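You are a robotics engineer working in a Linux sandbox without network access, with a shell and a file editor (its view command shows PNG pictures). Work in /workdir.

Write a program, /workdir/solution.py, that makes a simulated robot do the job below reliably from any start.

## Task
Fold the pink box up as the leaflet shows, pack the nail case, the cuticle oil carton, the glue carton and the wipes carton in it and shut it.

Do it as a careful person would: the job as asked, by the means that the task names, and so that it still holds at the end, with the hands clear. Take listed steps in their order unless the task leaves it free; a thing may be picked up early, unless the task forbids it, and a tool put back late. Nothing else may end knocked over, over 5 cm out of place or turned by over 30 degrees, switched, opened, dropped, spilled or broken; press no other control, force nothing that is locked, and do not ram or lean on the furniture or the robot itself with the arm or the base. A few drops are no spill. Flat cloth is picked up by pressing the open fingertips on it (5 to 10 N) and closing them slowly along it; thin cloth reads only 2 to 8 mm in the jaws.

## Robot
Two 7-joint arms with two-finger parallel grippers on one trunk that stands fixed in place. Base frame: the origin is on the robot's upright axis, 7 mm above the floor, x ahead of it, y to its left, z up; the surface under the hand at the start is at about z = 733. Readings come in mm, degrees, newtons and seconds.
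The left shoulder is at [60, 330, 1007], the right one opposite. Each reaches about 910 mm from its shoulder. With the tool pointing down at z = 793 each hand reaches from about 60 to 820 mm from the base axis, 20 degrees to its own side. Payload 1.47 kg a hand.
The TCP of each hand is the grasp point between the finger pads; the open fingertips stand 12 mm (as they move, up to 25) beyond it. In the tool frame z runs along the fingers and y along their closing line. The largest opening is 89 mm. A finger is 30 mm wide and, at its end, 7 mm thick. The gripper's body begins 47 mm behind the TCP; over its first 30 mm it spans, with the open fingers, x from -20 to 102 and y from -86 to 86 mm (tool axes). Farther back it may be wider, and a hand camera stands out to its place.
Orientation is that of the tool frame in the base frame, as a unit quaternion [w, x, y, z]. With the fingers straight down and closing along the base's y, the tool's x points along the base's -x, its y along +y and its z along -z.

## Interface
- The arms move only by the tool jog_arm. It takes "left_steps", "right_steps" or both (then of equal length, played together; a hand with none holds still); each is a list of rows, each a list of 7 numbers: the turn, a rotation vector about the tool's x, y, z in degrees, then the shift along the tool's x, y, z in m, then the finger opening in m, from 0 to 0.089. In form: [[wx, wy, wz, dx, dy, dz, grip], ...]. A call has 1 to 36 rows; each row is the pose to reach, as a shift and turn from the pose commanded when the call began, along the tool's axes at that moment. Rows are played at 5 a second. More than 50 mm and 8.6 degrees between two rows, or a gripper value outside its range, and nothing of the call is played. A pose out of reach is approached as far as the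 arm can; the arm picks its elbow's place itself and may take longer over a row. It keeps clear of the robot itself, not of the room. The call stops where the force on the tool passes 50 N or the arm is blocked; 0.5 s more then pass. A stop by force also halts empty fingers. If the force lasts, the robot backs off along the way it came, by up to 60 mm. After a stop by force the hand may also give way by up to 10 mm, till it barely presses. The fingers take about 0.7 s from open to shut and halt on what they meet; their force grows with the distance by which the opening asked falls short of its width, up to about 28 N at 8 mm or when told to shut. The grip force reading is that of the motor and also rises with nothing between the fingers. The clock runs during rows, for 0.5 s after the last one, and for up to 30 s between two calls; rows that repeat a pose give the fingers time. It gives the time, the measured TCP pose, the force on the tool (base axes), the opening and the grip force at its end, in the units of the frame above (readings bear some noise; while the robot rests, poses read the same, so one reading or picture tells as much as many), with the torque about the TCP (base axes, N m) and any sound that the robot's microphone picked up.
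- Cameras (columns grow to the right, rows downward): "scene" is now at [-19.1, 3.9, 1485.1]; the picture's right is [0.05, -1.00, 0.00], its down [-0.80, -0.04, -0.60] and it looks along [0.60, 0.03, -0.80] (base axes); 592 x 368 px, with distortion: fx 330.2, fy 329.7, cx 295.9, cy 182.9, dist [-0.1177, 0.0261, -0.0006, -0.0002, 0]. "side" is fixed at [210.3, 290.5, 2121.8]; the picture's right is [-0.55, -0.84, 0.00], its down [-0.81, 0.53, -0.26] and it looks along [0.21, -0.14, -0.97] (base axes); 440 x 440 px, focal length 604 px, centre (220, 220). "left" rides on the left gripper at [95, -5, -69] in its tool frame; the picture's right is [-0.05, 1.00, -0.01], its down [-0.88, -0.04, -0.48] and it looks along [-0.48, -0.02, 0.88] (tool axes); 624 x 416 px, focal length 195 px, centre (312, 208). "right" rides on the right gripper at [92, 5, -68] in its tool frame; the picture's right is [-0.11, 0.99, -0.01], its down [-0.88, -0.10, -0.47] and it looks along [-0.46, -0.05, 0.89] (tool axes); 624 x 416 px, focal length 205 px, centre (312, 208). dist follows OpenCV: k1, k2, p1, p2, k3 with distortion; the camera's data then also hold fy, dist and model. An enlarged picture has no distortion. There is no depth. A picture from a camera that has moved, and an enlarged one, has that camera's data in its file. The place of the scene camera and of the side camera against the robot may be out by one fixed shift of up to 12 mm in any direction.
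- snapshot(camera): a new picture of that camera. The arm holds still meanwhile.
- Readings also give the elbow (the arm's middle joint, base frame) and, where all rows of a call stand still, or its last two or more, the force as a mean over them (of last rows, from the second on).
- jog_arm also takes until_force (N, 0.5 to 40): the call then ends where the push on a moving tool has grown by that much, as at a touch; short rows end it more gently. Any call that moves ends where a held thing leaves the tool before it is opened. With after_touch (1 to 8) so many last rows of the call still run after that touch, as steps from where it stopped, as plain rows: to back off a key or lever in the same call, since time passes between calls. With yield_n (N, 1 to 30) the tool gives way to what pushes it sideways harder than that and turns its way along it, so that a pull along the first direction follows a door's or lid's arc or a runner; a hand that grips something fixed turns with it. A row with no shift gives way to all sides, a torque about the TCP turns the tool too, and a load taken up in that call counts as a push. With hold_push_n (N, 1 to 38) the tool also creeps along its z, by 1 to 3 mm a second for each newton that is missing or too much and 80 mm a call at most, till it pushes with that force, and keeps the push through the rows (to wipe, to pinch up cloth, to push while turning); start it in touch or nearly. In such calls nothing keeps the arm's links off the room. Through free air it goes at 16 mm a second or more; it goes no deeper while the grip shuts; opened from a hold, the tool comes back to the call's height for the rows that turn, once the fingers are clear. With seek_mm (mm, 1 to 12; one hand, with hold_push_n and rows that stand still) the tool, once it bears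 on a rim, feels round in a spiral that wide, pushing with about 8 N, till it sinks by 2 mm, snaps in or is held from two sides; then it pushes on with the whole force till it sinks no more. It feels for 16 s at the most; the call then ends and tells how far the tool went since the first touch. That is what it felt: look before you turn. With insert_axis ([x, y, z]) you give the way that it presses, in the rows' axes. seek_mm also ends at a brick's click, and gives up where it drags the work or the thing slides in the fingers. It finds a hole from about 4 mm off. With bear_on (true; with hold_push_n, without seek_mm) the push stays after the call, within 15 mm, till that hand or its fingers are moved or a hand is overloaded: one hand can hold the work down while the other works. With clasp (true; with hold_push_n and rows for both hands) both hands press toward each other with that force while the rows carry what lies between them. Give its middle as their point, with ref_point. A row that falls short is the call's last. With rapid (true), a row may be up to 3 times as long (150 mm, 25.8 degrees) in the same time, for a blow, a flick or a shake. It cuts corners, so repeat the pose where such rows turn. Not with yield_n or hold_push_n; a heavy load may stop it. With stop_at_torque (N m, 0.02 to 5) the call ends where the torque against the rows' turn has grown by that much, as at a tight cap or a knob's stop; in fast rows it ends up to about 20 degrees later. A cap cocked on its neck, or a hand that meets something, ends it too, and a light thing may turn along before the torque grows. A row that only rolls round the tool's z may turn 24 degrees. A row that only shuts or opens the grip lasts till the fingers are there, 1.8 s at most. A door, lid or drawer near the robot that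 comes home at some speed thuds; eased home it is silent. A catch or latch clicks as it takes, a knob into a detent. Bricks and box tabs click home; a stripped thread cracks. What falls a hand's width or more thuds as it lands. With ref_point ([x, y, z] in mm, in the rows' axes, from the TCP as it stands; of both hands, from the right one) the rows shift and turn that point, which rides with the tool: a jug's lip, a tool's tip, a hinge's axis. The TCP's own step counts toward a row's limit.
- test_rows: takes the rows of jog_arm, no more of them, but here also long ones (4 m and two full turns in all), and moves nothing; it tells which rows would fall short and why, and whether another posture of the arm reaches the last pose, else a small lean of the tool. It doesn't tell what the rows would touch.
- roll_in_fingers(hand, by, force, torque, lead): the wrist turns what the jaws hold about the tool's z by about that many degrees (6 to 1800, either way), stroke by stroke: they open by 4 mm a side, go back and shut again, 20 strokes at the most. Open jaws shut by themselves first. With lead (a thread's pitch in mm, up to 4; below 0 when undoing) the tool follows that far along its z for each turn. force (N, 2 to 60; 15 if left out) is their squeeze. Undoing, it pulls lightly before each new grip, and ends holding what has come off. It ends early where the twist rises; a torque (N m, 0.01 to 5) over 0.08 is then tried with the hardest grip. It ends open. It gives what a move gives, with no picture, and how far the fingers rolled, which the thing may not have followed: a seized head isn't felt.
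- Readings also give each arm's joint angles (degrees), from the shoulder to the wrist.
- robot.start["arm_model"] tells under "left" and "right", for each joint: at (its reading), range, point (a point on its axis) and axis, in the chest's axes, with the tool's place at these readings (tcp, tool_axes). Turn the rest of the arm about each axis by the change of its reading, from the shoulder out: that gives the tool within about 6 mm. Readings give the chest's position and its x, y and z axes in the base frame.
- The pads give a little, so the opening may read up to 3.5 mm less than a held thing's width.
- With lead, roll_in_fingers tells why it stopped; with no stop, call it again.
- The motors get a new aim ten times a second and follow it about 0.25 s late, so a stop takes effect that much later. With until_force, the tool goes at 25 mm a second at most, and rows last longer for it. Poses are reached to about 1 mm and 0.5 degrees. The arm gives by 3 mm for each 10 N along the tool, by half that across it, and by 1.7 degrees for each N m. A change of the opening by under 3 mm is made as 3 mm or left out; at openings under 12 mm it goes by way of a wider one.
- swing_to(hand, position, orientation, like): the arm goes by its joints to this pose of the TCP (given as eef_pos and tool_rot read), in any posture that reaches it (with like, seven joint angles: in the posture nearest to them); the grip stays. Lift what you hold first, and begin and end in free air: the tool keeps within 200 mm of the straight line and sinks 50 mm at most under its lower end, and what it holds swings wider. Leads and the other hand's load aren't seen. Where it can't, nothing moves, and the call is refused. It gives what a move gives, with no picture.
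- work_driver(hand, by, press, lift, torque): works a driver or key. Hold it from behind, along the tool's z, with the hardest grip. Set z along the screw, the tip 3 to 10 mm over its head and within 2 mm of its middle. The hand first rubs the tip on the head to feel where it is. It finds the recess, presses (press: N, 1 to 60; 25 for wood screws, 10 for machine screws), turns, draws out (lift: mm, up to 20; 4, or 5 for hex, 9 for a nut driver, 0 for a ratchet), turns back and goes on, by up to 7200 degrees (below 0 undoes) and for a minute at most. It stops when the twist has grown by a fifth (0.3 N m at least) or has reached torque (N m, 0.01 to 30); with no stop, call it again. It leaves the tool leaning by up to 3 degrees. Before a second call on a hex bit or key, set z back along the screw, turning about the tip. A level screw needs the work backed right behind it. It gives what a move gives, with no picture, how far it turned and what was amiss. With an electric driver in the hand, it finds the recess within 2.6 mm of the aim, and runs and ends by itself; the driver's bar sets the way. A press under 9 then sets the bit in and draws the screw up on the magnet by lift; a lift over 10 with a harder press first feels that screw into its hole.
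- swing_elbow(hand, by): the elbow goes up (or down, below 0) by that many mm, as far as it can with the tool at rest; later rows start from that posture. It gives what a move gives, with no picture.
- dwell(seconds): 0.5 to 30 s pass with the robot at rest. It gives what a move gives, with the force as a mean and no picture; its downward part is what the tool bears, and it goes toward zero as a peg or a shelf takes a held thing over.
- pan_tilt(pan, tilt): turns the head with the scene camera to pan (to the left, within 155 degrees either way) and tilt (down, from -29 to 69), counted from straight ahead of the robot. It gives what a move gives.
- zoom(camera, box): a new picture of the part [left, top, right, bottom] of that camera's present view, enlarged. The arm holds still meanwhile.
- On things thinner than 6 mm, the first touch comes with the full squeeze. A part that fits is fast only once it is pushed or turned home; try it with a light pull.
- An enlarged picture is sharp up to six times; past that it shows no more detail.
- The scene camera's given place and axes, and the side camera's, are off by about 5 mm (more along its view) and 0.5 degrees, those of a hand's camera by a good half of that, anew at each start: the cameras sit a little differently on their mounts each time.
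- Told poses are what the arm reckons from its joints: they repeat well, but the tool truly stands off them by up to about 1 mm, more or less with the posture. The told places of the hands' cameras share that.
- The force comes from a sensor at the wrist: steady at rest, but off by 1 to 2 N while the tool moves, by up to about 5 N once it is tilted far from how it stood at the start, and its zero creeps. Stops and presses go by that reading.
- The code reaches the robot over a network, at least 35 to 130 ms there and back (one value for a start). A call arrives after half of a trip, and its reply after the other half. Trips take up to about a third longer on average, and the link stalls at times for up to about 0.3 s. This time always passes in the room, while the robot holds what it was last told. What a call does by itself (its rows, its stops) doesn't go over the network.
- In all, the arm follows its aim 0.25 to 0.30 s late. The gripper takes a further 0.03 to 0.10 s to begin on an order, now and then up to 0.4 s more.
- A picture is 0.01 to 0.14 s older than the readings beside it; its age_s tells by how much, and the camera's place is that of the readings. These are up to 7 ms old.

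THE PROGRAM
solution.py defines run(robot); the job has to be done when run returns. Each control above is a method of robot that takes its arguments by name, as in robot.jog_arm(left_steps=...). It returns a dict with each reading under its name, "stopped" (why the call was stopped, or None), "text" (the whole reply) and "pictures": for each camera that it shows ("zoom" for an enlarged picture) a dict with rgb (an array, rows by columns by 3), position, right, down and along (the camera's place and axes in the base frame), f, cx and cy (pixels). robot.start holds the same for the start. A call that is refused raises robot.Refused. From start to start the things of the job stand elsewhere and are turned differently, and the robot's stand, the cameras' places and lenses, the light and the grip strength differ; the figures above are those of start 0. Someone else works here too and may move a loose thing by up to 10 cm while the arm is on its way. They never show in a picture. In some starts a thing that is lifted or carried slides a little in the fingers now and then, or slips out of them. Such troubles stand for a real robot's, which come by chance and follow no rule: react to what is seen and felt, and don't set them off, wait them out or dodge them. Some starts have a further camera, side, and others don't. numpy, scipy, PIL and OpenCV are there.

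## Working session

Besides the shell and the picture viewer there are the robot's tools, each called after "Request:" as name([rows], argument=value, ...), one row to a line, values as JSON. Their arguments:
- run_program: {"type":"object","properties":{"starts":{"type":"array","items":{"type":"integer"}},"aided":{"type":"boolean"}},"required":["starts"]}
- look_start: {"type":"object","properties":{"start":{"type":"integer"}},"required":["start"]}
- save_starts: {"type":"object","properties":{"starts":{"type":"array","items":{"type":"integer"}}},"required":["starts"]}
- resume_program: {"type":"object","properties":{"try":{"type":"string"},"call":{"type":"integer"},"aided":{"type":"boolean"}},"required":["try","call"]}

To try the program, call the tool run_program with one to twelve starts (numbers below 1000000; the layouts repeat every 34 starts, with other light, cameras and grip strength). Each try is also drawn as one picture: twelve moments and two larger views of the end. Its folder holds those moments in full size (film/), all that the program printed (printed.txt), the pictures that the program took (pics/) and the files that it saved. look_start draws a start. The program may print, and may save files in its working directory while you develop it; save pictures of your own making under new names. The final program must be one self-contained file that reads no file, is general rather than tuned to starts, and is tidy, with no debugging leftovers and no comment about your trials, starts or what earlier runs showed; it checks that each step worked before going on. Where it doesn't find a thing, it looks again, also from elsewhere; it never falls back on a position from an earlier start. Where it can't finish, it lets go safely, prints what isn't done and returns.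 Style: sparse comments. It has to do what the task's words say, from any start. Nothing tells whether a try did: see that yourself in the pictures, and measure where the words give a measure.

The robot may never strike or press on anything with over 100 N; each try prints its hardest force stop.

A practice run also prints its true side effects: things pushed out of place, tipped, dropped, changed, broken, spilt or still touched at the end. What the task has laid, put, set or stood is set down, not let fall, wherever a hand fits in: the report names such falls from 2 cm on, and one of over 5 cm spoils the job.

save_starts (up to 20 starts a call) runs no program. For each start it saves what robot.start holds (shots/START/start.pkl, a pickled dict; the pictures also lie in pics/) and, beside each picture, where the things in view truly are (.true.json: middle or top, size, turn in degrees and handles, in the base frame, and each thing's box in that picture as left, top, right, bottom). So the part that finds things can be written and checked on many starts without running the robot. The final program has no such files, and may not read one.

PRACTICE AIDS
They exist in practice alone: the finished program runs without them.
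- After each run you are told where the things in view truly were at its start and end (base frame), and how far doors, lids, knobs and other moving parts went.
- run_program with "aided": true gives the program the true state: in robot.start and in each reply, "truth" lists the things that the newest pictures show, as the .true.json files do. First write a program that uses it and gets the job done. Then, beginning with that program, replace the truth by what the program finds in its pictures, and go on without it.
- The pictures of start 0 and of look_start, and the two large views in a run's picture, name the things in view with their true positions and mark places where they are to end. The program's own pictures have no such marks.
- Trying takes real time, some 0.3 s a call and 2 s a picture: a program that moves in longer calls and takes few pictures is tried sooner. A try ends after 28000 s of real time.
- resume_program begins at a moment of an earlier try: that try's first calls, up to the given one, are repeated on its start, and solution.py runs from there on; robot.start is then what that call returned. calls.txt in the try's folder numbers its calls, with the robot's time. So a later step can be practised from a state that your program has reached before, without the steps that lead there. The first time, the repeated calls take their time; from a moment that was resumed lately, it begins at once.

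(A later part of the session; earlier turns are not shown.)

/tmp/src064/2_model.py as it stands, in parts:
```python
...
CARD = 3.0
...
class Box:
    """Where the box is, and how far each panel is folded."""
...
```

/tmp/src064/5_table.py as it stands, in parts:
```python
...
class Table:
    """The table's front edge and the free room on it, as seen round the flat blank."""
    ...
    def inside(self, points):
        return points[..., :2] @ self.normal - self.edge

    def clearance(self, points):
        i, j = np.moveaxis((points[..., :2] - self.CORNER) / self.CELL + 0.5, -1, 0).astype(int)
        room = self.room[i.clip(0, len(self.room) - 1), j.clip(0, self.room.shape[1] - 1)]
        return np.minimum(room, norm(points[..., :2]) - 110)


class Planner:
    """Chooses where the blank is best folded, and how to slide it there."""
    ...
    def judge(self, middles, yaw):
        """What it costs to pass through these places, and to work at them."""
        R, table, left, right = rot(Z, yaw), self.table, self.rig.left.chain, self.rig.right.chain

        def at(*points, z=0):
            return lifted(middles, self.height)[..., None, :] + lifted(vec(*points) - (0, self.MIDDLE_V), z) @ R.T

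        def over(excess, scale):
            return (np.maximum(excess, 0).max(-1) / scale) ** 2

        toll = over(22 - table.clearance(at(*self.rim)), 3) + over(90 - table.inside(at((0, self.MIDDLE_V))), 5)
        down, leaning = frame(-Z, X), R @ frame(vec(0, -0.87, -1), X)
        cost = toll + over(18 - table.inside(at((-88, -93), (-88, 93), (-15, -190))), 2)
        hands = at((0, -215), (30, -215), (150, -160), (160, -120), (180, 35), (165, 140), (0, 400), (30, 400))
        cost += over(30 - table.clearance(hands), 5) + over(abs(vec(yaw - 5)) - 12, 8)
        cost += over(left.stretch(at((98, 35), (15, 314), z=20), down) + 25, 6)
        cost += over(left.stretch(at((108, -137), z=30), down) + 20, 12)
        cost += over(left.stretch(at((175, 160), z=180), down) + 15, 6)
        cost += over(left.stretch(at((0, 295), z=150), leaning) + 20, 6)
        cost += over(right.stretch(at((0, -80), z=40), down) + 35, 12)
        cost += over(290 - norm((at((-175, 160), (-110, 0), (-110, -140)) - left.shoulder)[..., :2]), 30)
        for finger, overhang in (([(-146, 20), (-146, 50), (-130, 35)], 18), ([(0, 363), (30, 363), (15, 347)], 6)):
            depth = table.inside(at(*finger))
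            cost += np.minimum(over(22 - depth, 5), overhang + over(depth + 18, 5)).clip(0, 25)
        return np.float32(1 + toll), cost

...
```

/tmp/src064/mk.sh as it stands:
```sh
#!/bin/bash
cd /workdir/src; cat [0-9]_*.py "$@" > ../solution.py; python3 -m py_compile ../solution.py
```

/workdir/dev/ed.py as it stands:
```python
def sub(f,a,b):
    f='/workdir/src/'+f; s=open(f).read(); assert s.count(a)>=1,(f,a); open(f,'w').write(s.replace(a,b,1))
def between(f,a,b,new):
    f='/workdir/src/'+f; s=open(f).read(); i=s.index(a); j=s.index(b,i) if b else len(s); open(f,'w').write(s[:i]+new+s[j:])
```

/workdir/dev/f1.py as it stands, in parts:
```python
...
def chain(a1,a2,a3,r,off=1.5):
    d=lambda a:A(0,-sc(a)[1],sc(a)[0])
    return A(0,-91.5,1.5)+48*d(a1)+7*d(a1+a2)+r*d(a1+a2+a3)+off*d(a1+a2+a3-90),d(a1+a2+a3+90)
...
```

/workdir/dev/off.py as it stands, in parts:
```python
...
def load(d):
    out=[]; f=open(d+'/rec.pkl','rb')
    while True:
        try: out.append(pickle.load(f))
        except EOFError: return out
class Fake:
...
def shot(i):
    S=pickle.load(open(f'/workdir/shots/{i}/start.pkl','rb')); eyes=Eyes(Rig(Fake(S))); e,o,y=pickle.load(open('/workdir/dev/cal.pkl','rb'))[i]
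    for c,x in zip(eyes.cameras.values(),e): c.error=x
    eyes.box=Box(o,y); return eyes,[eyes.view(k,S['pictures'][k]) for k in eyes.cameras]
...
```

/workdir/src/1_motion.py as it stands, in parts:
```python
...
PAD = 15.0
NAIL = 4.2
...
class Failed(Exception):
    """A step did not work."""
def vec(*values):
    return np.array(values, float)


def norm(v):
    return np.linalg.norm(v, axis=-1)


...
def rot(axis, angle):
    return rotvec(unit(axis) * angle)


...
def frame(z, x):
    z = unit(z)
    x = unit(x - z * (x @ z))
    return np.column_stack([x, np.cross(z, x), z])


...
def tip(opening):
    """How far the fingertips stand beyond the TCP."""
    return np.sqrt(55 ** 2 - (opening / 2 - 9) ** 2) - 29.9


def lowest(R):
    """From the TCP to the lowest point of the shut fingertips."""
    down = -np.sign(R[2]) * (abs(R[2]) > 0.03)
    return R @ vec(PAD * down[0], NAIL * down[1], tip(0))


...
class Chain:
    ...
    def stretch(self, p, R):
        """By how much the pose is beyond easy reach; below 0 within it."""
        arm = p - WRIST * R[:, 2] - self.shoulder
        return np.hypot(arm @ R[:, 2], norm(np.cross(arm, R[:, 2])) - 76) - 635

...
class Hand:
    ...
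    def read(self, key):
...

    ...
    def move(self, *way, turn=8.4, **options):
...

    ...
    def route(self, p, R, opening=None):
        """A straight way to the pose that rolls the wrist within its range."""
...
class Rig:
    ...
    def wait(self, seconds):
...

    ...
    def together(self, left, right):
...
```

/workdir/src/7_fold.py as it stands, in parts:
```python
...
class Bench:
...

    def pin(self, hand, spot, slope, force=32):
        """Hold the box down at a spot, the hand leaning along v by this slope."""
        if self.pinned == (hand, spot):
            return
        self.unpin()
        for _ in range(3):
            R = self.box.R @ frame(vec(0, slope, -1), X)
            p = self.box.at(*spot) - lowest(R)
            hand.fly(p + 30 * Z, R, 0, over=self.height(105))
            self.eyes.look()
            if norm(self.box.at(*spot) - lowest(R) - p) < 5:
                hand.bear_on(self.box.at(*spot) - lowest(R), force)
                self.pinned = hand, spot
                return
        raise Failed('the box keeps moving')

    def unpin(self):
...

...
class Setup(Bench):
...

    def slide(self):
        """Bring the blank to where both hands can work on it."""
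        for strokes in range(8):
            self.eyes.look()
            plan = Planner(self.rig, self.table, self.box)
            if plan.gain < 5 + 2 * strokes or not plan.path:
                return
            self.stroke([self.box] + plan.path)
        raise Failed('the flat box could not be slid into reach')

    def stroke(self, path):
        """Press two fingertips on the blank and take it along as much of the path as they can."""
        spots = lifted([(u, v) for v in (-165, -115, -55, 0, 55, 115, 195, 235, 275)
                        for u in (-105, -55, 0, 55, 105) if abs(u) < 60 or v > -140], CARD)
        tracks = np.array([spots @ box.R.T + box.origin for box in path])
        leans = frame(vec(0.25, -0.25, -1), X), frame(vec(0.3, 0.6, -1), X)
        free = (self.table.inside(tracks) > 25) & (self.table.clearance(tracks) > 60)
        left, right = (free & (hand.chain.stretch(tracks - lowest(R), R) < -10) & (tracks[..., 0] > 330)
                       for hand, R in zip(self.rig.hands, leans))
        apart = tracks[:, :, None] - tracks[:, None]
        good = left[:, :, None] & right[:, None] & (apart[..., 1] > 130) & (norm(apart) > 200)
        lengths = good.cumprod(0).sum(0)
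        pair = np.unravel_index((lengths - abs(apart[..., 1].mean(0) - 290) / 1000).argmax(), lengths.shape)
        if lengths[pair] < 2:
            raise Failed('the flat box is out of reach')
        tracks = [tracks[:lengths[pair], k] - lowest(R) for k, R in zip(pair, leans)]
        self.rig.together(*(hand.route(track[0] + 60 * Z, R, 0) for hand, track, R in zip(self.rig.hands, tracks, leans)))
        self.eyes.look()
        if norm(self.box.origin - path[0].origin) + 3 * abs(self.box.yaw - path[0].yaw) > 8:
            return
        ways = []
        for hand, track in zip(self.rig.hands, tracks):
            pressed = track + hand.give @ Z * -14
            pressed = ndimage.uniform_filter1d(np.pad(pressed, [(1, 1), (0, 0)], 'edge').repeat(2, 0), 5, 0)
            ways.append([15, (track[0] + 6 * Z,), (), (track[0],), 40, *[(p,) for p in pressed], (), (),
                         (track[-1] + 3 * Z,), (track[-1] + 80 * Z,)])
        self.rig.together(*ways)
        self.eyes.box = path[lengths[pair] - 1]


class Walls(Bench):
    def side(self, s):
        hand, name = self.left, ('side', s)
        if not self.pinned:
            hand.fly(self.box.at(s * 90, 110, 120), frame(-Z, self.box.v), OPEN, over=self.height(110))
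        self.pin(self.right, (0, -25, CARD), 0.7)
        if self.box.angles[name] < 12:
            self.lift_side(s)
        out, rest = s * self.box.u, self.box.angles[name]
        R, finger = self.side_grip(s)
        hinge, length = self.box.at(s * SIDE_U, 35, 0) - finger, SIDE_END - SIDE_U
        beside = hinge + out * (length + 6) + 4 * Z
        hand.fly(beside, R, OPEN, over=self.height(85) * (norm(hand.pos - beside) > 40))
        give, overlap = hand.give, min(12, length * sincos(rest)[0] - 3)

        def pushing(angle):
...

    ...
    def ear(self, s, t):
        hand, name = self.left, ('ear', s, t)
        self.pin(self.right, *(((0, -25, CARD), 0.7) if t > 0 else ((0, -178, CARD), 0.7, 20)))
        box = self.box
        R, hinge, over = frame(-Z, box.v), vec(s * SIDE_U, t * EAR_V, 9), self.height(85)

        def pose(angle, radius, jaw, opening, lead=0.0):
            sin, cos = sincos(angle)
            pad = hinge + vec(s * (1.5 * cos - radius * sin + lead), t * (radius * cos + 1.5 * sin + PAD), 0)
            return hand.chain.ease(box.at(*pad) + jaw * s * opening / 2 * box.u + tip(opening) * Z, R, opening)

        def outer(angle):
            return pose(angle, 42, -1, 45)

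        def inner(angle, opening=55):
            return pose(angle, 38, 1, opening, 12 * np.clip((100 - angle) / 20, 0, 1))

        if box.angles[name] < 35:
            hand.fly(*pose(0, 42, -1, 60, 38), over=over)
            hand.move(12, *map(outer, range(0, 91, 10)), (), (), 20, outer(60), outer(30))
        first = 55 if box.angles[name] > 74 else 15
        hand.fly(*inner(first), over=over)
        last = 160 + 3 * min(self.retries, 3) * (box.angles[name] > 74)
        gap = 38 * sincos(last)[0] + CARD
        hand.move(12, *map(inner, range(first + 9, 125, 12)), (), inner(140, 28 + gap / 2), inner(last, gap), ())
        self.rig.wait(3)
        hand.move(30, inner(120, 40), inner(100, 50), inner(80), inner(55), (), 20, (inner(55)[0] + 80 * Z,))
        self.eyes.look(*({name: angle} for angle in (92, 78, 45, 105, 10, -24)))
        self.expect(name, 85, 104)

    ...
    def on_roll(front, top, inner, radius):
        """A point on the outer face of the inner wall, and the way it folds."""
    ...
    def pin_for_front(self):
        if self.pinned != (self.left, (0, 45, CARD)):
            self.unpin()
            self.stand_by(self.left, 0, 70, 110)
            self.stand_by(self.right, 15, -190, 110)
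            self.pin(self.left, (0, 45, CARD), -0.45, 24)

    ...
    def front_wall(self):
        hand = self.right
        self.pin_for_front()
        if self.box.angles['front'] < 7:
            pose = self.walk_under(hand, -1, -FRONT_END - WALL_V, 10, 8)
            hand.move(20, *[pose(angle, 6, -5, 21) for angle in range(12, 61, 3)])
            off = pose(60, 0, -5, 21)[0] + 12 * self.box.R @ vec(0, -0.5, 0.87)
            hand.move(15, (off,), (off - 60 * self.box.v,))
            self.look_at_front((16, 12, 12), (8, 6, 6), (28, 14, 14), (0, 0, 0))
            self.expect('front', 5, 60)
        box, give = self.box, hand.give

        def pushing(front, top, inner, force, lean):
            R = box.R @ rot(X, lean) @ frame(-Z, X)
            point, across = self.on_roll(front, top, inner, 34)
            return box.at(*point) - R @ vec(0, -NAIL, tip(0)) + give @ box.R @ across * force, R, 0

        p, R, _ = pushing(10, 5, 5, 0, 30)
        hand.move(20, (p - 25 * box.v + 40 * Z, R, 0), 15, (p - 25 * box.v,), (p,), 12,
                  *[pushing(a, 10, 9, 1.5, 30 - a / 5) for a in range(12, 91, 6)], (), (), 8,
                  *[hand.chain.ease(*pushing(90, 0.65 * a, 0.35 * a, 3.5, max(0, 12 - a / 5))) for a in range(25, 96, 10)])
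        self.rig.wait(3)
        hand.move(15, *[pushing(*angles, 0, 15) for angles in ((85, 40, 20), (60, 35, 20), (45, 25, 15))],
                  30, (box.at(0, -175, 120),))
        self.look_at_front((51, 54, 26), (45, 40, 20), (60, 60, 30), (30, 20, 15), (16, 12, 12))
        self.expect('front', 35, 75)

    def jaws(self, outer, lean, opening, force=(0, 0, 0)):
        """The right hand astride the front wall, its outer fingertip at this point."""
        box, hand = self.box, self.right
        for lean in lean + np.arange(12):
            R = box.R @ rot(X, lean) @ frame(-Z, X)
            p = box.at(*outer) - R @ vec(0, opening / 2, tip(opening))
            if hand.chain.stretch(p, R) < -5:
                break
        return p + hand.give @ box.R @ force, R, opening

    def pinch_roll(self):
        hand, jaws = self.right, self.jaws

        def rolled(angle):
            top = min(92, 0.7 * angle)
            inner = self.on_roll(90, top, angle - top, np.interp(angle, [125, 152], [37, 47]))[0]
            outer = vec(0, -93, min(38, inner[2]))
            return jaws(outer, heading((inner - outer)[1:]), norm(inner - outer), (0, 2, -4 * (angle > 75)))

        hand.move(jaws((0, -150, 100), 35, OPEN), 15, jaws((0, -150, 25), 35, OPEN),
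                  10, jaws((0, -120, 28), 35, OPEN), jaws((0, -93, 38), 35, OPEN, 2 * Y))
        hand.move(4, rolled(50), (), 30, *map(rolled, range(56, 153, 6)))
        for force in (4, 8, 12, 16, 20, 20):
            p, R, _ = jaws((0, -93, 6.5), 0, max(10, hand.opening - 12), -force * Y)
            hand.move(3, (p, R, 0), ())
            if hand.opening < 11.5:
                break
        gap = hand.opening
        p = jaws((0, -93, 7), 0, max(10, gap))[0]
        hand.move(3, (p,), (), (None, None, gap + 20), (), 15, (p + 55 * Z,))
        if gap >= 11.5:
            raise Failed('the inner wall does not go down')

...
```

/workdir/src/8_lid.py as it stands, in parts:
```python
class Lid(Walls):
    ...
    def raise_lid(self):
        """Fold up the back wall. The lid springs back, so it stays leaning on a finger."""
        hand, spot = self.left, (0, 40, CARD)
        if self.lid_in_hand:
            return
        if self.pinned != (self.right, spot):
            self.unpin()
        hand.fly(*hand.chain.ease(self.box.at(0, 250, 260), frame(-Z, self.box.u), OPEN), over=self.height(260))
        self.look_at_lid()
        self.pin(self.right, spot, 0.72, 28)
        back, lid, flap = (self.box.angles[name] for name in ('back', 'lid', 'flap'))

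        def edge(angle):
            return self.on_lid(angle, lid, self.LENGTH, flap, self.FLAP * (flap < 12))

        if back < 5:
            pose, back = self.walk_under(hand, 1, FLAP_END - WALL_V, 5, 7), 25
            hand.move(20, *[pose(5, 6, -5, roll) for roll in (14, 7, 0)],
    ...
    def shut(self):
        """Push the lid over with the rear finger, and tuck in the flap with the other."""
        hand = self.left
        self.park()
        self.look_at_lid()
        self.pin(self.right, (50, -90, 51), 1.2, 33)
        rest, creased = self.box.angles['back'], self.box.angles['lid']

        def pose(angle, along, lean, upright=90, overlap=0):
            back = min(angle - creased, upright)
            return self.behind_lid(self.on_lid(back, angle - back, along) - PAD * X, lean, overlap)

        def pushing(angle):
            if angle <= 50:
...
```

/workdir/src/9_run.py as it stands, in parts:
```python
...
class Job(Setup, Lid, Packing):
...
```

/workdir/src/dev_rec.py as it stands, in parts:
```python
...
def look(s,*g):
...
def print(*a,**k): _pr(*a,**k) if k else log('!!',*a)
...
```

View /workdir/v/a.png

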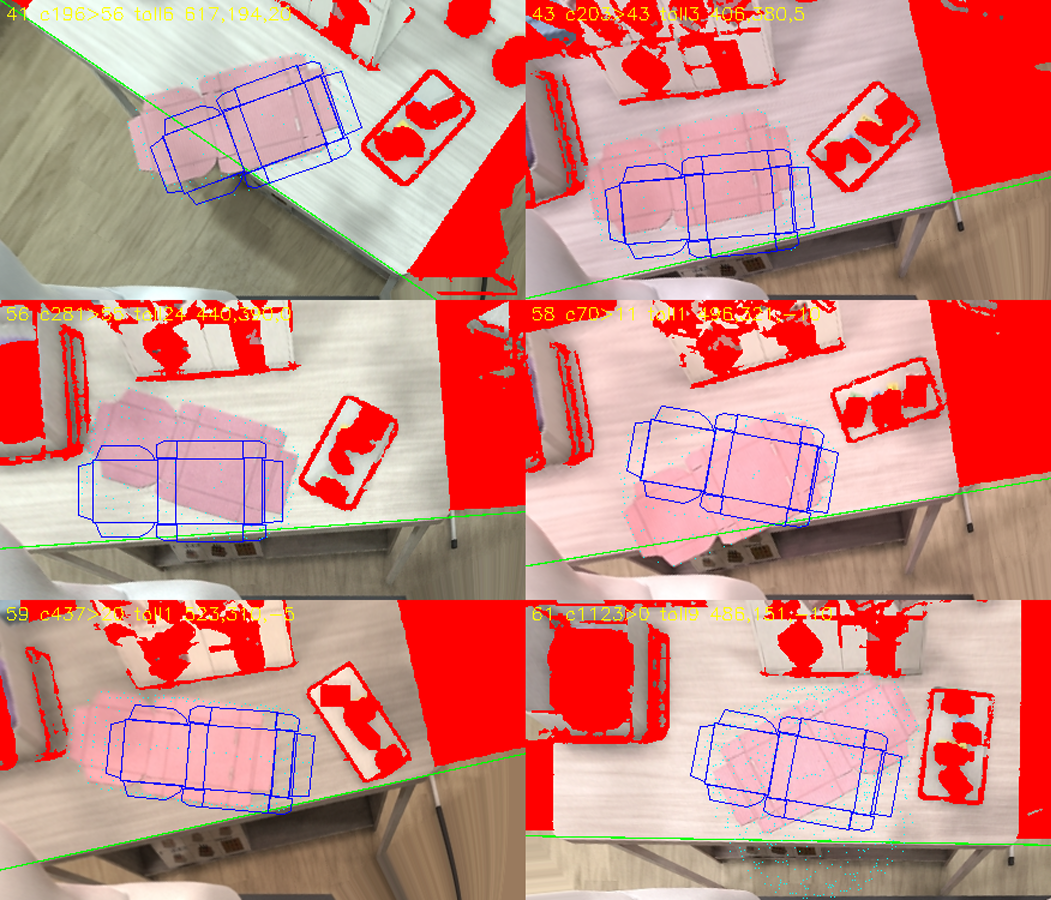

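```bash
cd /workdir && cp -r src src_bak_067 && cat > /tmp/e.py <<'EOF'
exec(open('/workdir/dev/ed.py').read())
between('7_fold.py','        def pushing(front, top, inner, force, lean):','        self.rig.wait(3)\n        hand.move(15, *[pushing','''        def pushing(front, top, inner, force, lean):
            point, across = self.on_roll(front, top, inner, 34)
            return self.jaws(point, lean, 0, force * across, -NAIL)

        p, R, _ = pushing(10, 5, 5, 0, 30)
        hand.move(20, (p - 25 * box.v + 40 * Z, R, 0), 15, (p - 25 * box.v,), (p,), 12,
                  *[pushing(a, 10, 9, 1.5, 30 - a / 5) for a in range(12, 91, 6)], (), (), 8,
                  *[pushing(90, 0.65 * a, 0.35 * a, 3.5, max(0, 12 - a / 5)) for a in range(25, 96, 10)])
''')
sub('7_fold.py','        box, give = self.box, hand.give\n\n        def pushing(front','        box = self.box\n\n        def pushing(front')
between('7_fold.py','    def jaws(self','    def pinch_roll','''    def jaws(self, point, lean, opening, force=(0, 0, 0), offset=0):
        """The right hand astride the front wall with its outer fingertip at this point,
        rolled back along the wall as far as its reach calls for."""
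        box, hand = self.box, self.right
        for roll in range(0, 31, 5):
            R = rot(Y, -roll) @ frame(-Z, X)
            if hand.chain.stretch(box.at(0, -55, 80), box.R @ R) < -12:
                break
        R = box.R @ rot(X, lean) @ R
        p = box.at(*point - PAD * X * (roll > 0)) - R @ vec(-PAD * (roll > 0), opening / 2 + offset, tip(opening))
        return p + hand.give @ box.R @ force, R, opening

''')
sub('7_fold.py','if hand.opening < 11.5:','if hand.opening < 10.5:')
sub('5_table.py','''        cost += over(right.stretch(at((0, -80), z=40), down) + 35, 12)
''','''        cost += over(right.stretch(at((0, -80), z=40), down) + 35, 30)
        cost += over(right.stretch(at((0, -55), z=80), R @ rot(Y, -30) @ down) + 15, 6)
        cost += over(right.stretch(at((0, 25), z=25), R @ frame(vec(0, 0.72, -1), X)) + 15, 6)
''')
between('5_table.py','        for finger, overhang in','        return np.float32','''        for finger, overhang in (([(-146, 20), (-146, 50), (-130, 35)], 40), ([(0, 363), (30, 363), (15, 347)], 10)):
            depth = table.inside(at(*finger))
            cost += np.minimum(over(20 - depth, 2), overhang + over(depth + 22, 2))
''')
EOF
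python3 /tmp/e.py; cat > dev/plans.py <<'EOF'
exec(open('/workdir/dev/off.py').read())
out={}; PL={}
for i in range(34):
    eyes,V=shot(i); tb=Table(V,eyes.box); pl=Planner(eyes.rig,tb,eyes.box); b=eyes.box if pl.gain<5 or not pl.path else pl.path[-1]; a=eyes.box
    out[i]=(b.origin,b.yaw); r=eyes.rig.right.chain; down=frame(-Z,X)
    PL[i]=(tb.__dict__,[(p.origin,p.yaw) for p in [a]+pl.path*(b is not a)])
    print(i,'%d,%d,%d'%(*a.origin[:2],a.yaw),'-> %d,%d,%d'%(*b.origin[:2],b.yaw) if b is not a else 'stay','c%.0f>%.0f'%(pl.judge(a.at(0,80,0)[:2],a.yaw)[1],pl.judge(b.at(0,80,0)[:2],b.yaw)[1]),
      'in %.0f %.0f'%(tb.inside(b.at(-146,35,0)),tb.inside(b.at(15,363,0))),'R %.0f %.0f %.0f'%(r.stretch(b.at(0,-55,80),down),r.stretch(b.at(0,-55,80),b.R@rot(Y,-30)@down),r.stretch(b.at(0,25,25),b.R@frame(vec(0,.72,-1),X))))
pickle.dump(out,open('/workdir/dev/plans.pkl','wb')); pickle.dump(PL,open('/workdir/dev/paths.pkl','wb'))
EOF
time python3 dev/plans.py
```

```text
0 548,196,23 -> 576,190,5 c374>0 in 23 152 R -10 -100 -39
1 431,23,-10 -> 422,74,-20 c86>4 in 39 282 R -214 -254 -254
2 544,211,-14 -> 570,240,0 c50>6 in 23 122 R 16 -63 -19
3 567,1,-4 -> 543,70,-5 c334>44 in -41 111 R -119 -203 -150
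4 569,308,54 -> 506,270,5 c677>1 in 39 246 R 0 -79 -36
5 581,62,5 -> 570,110,0 c199>57 in -36 72 R -68 -160 -101
6 469,13,-7 stay c42>42 in -38 120 R -212 -293 -245
7 645,247,14 -> 617,194,20 c325>69 in 37 -137 R 38 -71 19
8 484,340,12 -> 446,281,-10 c29>0 in 43 288 R -36 -78 -78
9 499,430,10 -> 400,382,15 c552>62 in -37 113 R 40 -37 5
10 558,289,-4 -> 510,270,0 c69>0 in 35 212 R -2 -73 -39
11 519,106,9 -> 543,151,10 c188>0 in 24 135 R -55 -154 -83
12 613,275,-7 -> 550,270,0 c394>3 in 22 169 R 25 -50 -14
13 622,158,-34 -> 593,191,10 c1514>7 in 20 118 R 9 -90 -19
14 435,194,23 -> 420,170,0 c113>19 in 18 204 R -134 -204 -175
15 532,103,23 -> 553,130,-5 c67>1 in 22 132 R -74 -153 -107
16 535,100,5 -> 560,140,0 c235>0 in 20 192 R -59 -145 -90
17 477,91,-18 -> 496,151,-10 c103>0 in 29 276 R -105 -167 -143
18 581,259,21 -> 526,271,-10 c82>1 in 25 275 R 4 -49 -37
19 595,137,46 -> 600,182,15 c83>10 in 25 64 R 13 -92 -11
20 473,237,10 -> 513,231,10 c155>1 in 22 194 R -21 -111 -53
21 437,249,-6 -> 416,291,-10 c46>2 in 47 306 R -44 -80 -86
22 513,364,-16 -> 436,380,5 c353>69 in -38 117 R 50 -14 10
23 452,254,-17 -> 476,281,-10 c24>0 in 82 348 R -18 -65 -62
24 474,342,24 -> 510,320,0 c163>9 in 21 234 R 37 -30 -1
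25 544,406,-8 -> 533,310,-5 c808>14 in 28 280 R 41 -20 2
26 502,306,-3 -> 493,260,-5 c46>0 in 83 319 R -22 -83 -63
27 510,245,-152 -> 486,161,-10 c2226>0 in 36 247 R -103 -163 -145
28 532,274,25 -> 533,221,10 c34>0 in 49 202 R -15 -107 -45
29 415,318,8 -> 467,304,20 c102>11 in 86 197 R 13 -81 -15
30 526,76,-5 -> 523,100,-5 c16>0 in 63 233 R -115 -195 -150
31 593,151,0 -> 560,160,0 c47>0 in 35 164 R -45 -131 -79
32 513,245,7 -> 510,260,0 c11>0 in 31 233 R -10 -81 -47
33 446,279,8 -> 476,230,5 c10>4 in 42 252 R -50 -129 -86
real	1m14.126s
user	1m10.882s
sys	0m2.128s
```

```bash
cd /workdir && cat > /tmp/e.py <<'EOF'
exec(open('/workdir/dev/ed.py').read())
between('7_fold.py','    def pin(self','            p = self.box.at(*spot) - lowest(R)\n            hand.fly','''    def leaning(self, lean, roll=0):
        """The hand with its fingers tipped towards the lid by `lean` and to the far side by `roll`."""
        return self.box.R @ rot(X, lean) @ rot(Y, -roll) @ frame(-Z, X)

    def roll_to_reach(self, hand, point, lean):
        for roll in range(0, 31, 5):
            if hand.chain.stretch(self.box.at(*point), self.leaning(lean, roll)) < -12:
                break
        return roll

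    def pin(self, hand, spot, lean, force=32):
        """Hold the box down at a spot."""
        if self.pinned == (hand, spot):
            return
        self.unpin()
        for _ in range(3):
            R = self.leaning(lean, self.roll_to_reach(hand, spot, lean))
''')
sub('7_fold.py','(0, -25, CARD), 0.7)\n','(0, -25, CARD), 35)\n')
sub('7_fold.py','(((0, -25, CARD), 0.7) if t > 0 else ((0, -178, CARD), 0.7, 20))','(((0, -25, CARD), 35) if t > 0 else ((0, -178, CARD), 35, 20))')
sub('7_fold.py','(0, 45, CARD), -0.45, 24)','(0, 45, CARD), -24, 24)')
sub('8_lid.py','spot, 0.72, 28)','spot, 36, 28)')
sub('8_lid.py','(50, -90, 51), 1.2, 33)','(50, -90, 51), 50, 33)')
between('7_fold.py','    def jaws(self','    def pinch_roll','''    def jaws(self, point, lean, opening, force=(0, 0, 0), offset=0):
        """The right hand astride the front wall, its outer fingertip at this point."""
        box, roll = self.box, self.roll_to_reach(self.right, (0, -55, 80), 0)
        R, corner = self.leaning(lean, roll), -PAD * (roll > 0)
        p = box.at(*point) + corner * box.u - R @ vec(corner, opening / 2 + offset, tip(opening))
        return p + self.right.give @ box.R @ force, R, opening

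''')
sub('5_table.py','''        cost += over(right.stretch(at((0, 25), z=25), R @ frame(vec(0, 0.72, -1), X)) + 15, 6)
''','')
sub('5_table.py','(-130, 35)], 40)','(-130, 35)], 35)')
sub('5_table.py','over(20 - depth, 2), overhang + over(depth + 22, 2)','over(22 - depth, 2.5), overhang + over(depth + 22, 2.5)')
between('7_fold.py','    def slide(self','class Walls','''    def slide(self):
        """Bring the blank to where both hands can work on it."""
        for strokes in range(10):
            self.eyes.look()
            plan = Planner(self.rig, self.table, self.box)
            if plan.gain < 6 + 2 * strokes or not plan.path:
                return
            self.stroke([self.box] + plan.path)
        raise Failed('the flat box could not be slid into reach')

    def choose_spots(self, path, leans):
        """Two spots for the fingertips, and how much of the path they can follow.

        Facing notches of the outline hold best; failing that, the fingers press on the card.
        """
        notches = [(s * u, v, 0) for u, v in ((103, 149.5), (90, -154)) for s in (-1, 1)]
        faces = [(u, v, CARD) for u in (-55, 0, 55) for v in (-165, -115, -55, 0, 55, 115, 195, 235, 275)]
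        spots = vec(*notches, *faces)
        tracks = np.array([spots @ box.R.T + box.origin for box in path])
        free = (self.table.inside(tracks) > 22) & (self.table.clearance(tracks) > 50) & (tracks[..., 0] > 330)
        left, right = (free & (hand.chain.stretch(tracks - lowest(R), R) < -15)
                       for hand, R in zip(self.rig.hands, leans))
        apart = tracks[:, :, None] - tracks[:, None]
        good = left[:, :, None] & right[:, None] & (apart[..., 1] > 110) & (norm(apart) > 200)
        lengths = good.cumprod(0).sum(0)
        u, _, z = spots.T
        worth = np.where(z[:, None] + z, 0.2 * (z[:, None] == z), u[:, None] * u < 0)
        pair = np.unravel_index((worth * (lengths - 1 - abs(apart[0, ..., 1] - 290) / 1000)).argmax(), lengths.shape)
        if lengths[pair] < 2:
            raise Failed('the flat box is out of reach')
        return spots[list(pair)], path[:lengths[pair]]

    def stroke(self, path):
        """Take the blank along the path with a fingertip of each hand, as far as they can."""
        leans = frame(vec(0.35, -0.35, -1), X), frame(vec(0.45, 0.6, -1), X)
        spots, path = self.choose_spots(path, leans)
        approaches, ways = [], []
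        for hand, spot, R in zip(self.rig.hands, spots, leans):
            track = np.array([box.at(*spot) for box in path]) - lowest(R) - 4 * R[:, 2] * (1, 1, 0)
            wide = track[0] + path[0].R @ (np.sign(spot) * (11, 8, 0)) * (spot[2] == 0)
            press = hand.give @ Z * (-14 if spot[2] else -5)
            smooth = ndimage.uniform_filter1d(np.pad(track, [(1, 1), (0, 0)], 'edge').repeat(2, 0), 5, 0)
            clear = track[-1] + path[-1].R @ (np.sign(spot) * (6, 5, 0)) * (spot[2] == 0)
            approaches.append(hand.route(wide + 60 * Z, R, 0))
            ways.append([15, (wide + 6 * Z,), (), (wide,), (wide + press,), (), 40, *[(p + press,) for p in smooth],
                         (), (), (clear,), (clear + 4 * Z,), (clear + 80 * Z,)])
        self.rig.together(*approaches)
        self.eyes.look()
        if norm(self.box.origin - path[0].origin) + 3 * abs(self.box.yaw - path[0].yaw) < 5:
            self.rig.together(*ways)
            self.eyes.box = path[-1]


''')
EOF
python3 /tmp/e.py; python3 dev/plans.py | egrep '^(3|5|6|7|9|22|24|25) '; cat > dev/st.py <<'EOF'
exec(open('/workdir/dev/off.py').read())
PL=pickle.load(open('/workdir/dev/paths.pkl','rb'))
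for i in range(34):
    j=Job(Fake(pickle.load(open(f'/workdir/shots/{i}/start.pkl','rb')))); j.table=Table.__new__(Table); j.table.__dict__=PL[i][0]; path=[Box(*p) for p in PL[i][1]]; o=[]
    while len(path)>1:
        try: sp,pp=j.choose_spots(path,(frame(vec(0.35, -0.35, -1), X), frame(vec(0.45, 0.6, -1), X)))
        except Failed: o.append('FAIL%d'%len(path)); break
        o.append(''.join('f' if s[2] else 'AC'[int(s[1]<0)]+'+-'[int(s[0]<0)] for s in sp)+str(len(pp)-1)); path=path[len(pp)-1:]
    print(i,*o,end=' | ')
EOF
python3 dev/st.py
```

```text
3 567,1,-4 -> 543,70,-5 c273>39 in -41 111 R -119 -203 -150
5 581,62,5 -> 570,110,0 c156>52 in -36 72 R -68 -160 -101
6 469,13,-7 stay c37>37 in -38 120 R -212 -293 -245
7 645,247,14 -> 617,194,20 c155>37 in 37 -137 R 38 -71 19
9 499,430,10 -> 457,404,20 c230>37 in 22 141 R 91 2 59
22 513,364,-16 -> 503,367,25 c311>19 in 25 58 R 90 -10 64
24 474,342,24 -> 513,330,-5 c88>4 in 31 269 R 44 -12 4
25 544,406,-8 -> 540,320,0 c552>6 in 30 259 R 55 -14 18
0 A+C-5 | 1 ff5 | 2 A+C-5 | 3 A+C-6 ff1 | 4 A+C-10 | 5 A+C-5 | 6 | 7 A+C-4 ff2 | 8 A-C+6 | 9 A+C-5 | 10 A+C-5 | 11 A-C+4 | 12 A+C-7 | 13 A+C-11 | 14 A+C-4 ff1 | 15 ff7 | 16 A-C+6 | 17 ff6 | 18 A-C+4 | 19 A+C-8 | 20 A-C+4 | 21 A+C-1 ff3 | 22 A+C-10 ff1 | 23 A-C+3 | 24 A+C-8 | 25 A-C+9 | 26 A+C-5 | 27 C-A+7 A-A+19 ff5 | 28 A+C-5 | 29 A+C-6 | 30 A+C-2 | 31 A+C-3 | 32 A-C+2 | 33 A+C-5 | 
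```

```bash
cd /workdir && cat > /tmp/e.py <<'EOF'
exec(open('/workdir/dev/ed.py').read())
between('7_fold.py','    def roll_to_reach','    def pin(self','''    def roll_to_reach(self, hand, point, lean, most):
        for roll in range(0, most + 1, 5):
            R = self.leaning(lean, roll)
            if hand.chain.stretch(self.box.at(*point) - tip(0) * R[:, 2], R) < -12:
                break
        return roll

''')
sub('7_fold.py','self.roll_to_reach(hand, spot, lean))','self.roll_to_reach(hand, spot, lean, 15))')
sub('7_fold.py','self.roll_to_reach(self.right, (0, -55, 80), 0)','self.roll_to_reach(self.right, (10, -55, 55), 0, 35)')
sub('5_table.py','''        cost += over(290 - norm''','''        cost += over(right.stretch(at((8, 25), z=25), R @ rot(X, 36) @ rot(Y, -15) @ down) + 12, 5)
        cost += over(290 - norm''')
EOF
python3 /tmp/e.py; python3 dev/plans.py | egrep '^(7|9|22|24|25) '; python3 dev/st.py | tr '|' '\n' | egrep ' (9|22|25) '; src/mk.sh dev_rec.py
```

```text
7 645,247,14 -> 617,194,20 c205>37 in 37 -137 R 38 -71 19
9 499,430,10 -> 393,401,10 c485>46 in -36 142 R 50 -16 12
22 513,364,-16 -> 496,360,5 c344>47 in 20 175 R 65 -6 27
24 474,342,24 -> 513,330,-5 c88>4 in 31 269 R 44 -12 4
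25 544,406,-8 -> 533,310,-5 c809>7 in 28 280 R 41 -20 2
 9 A+C-9 ff1 
 22 A+C-5 
 25 A-C+10 
```

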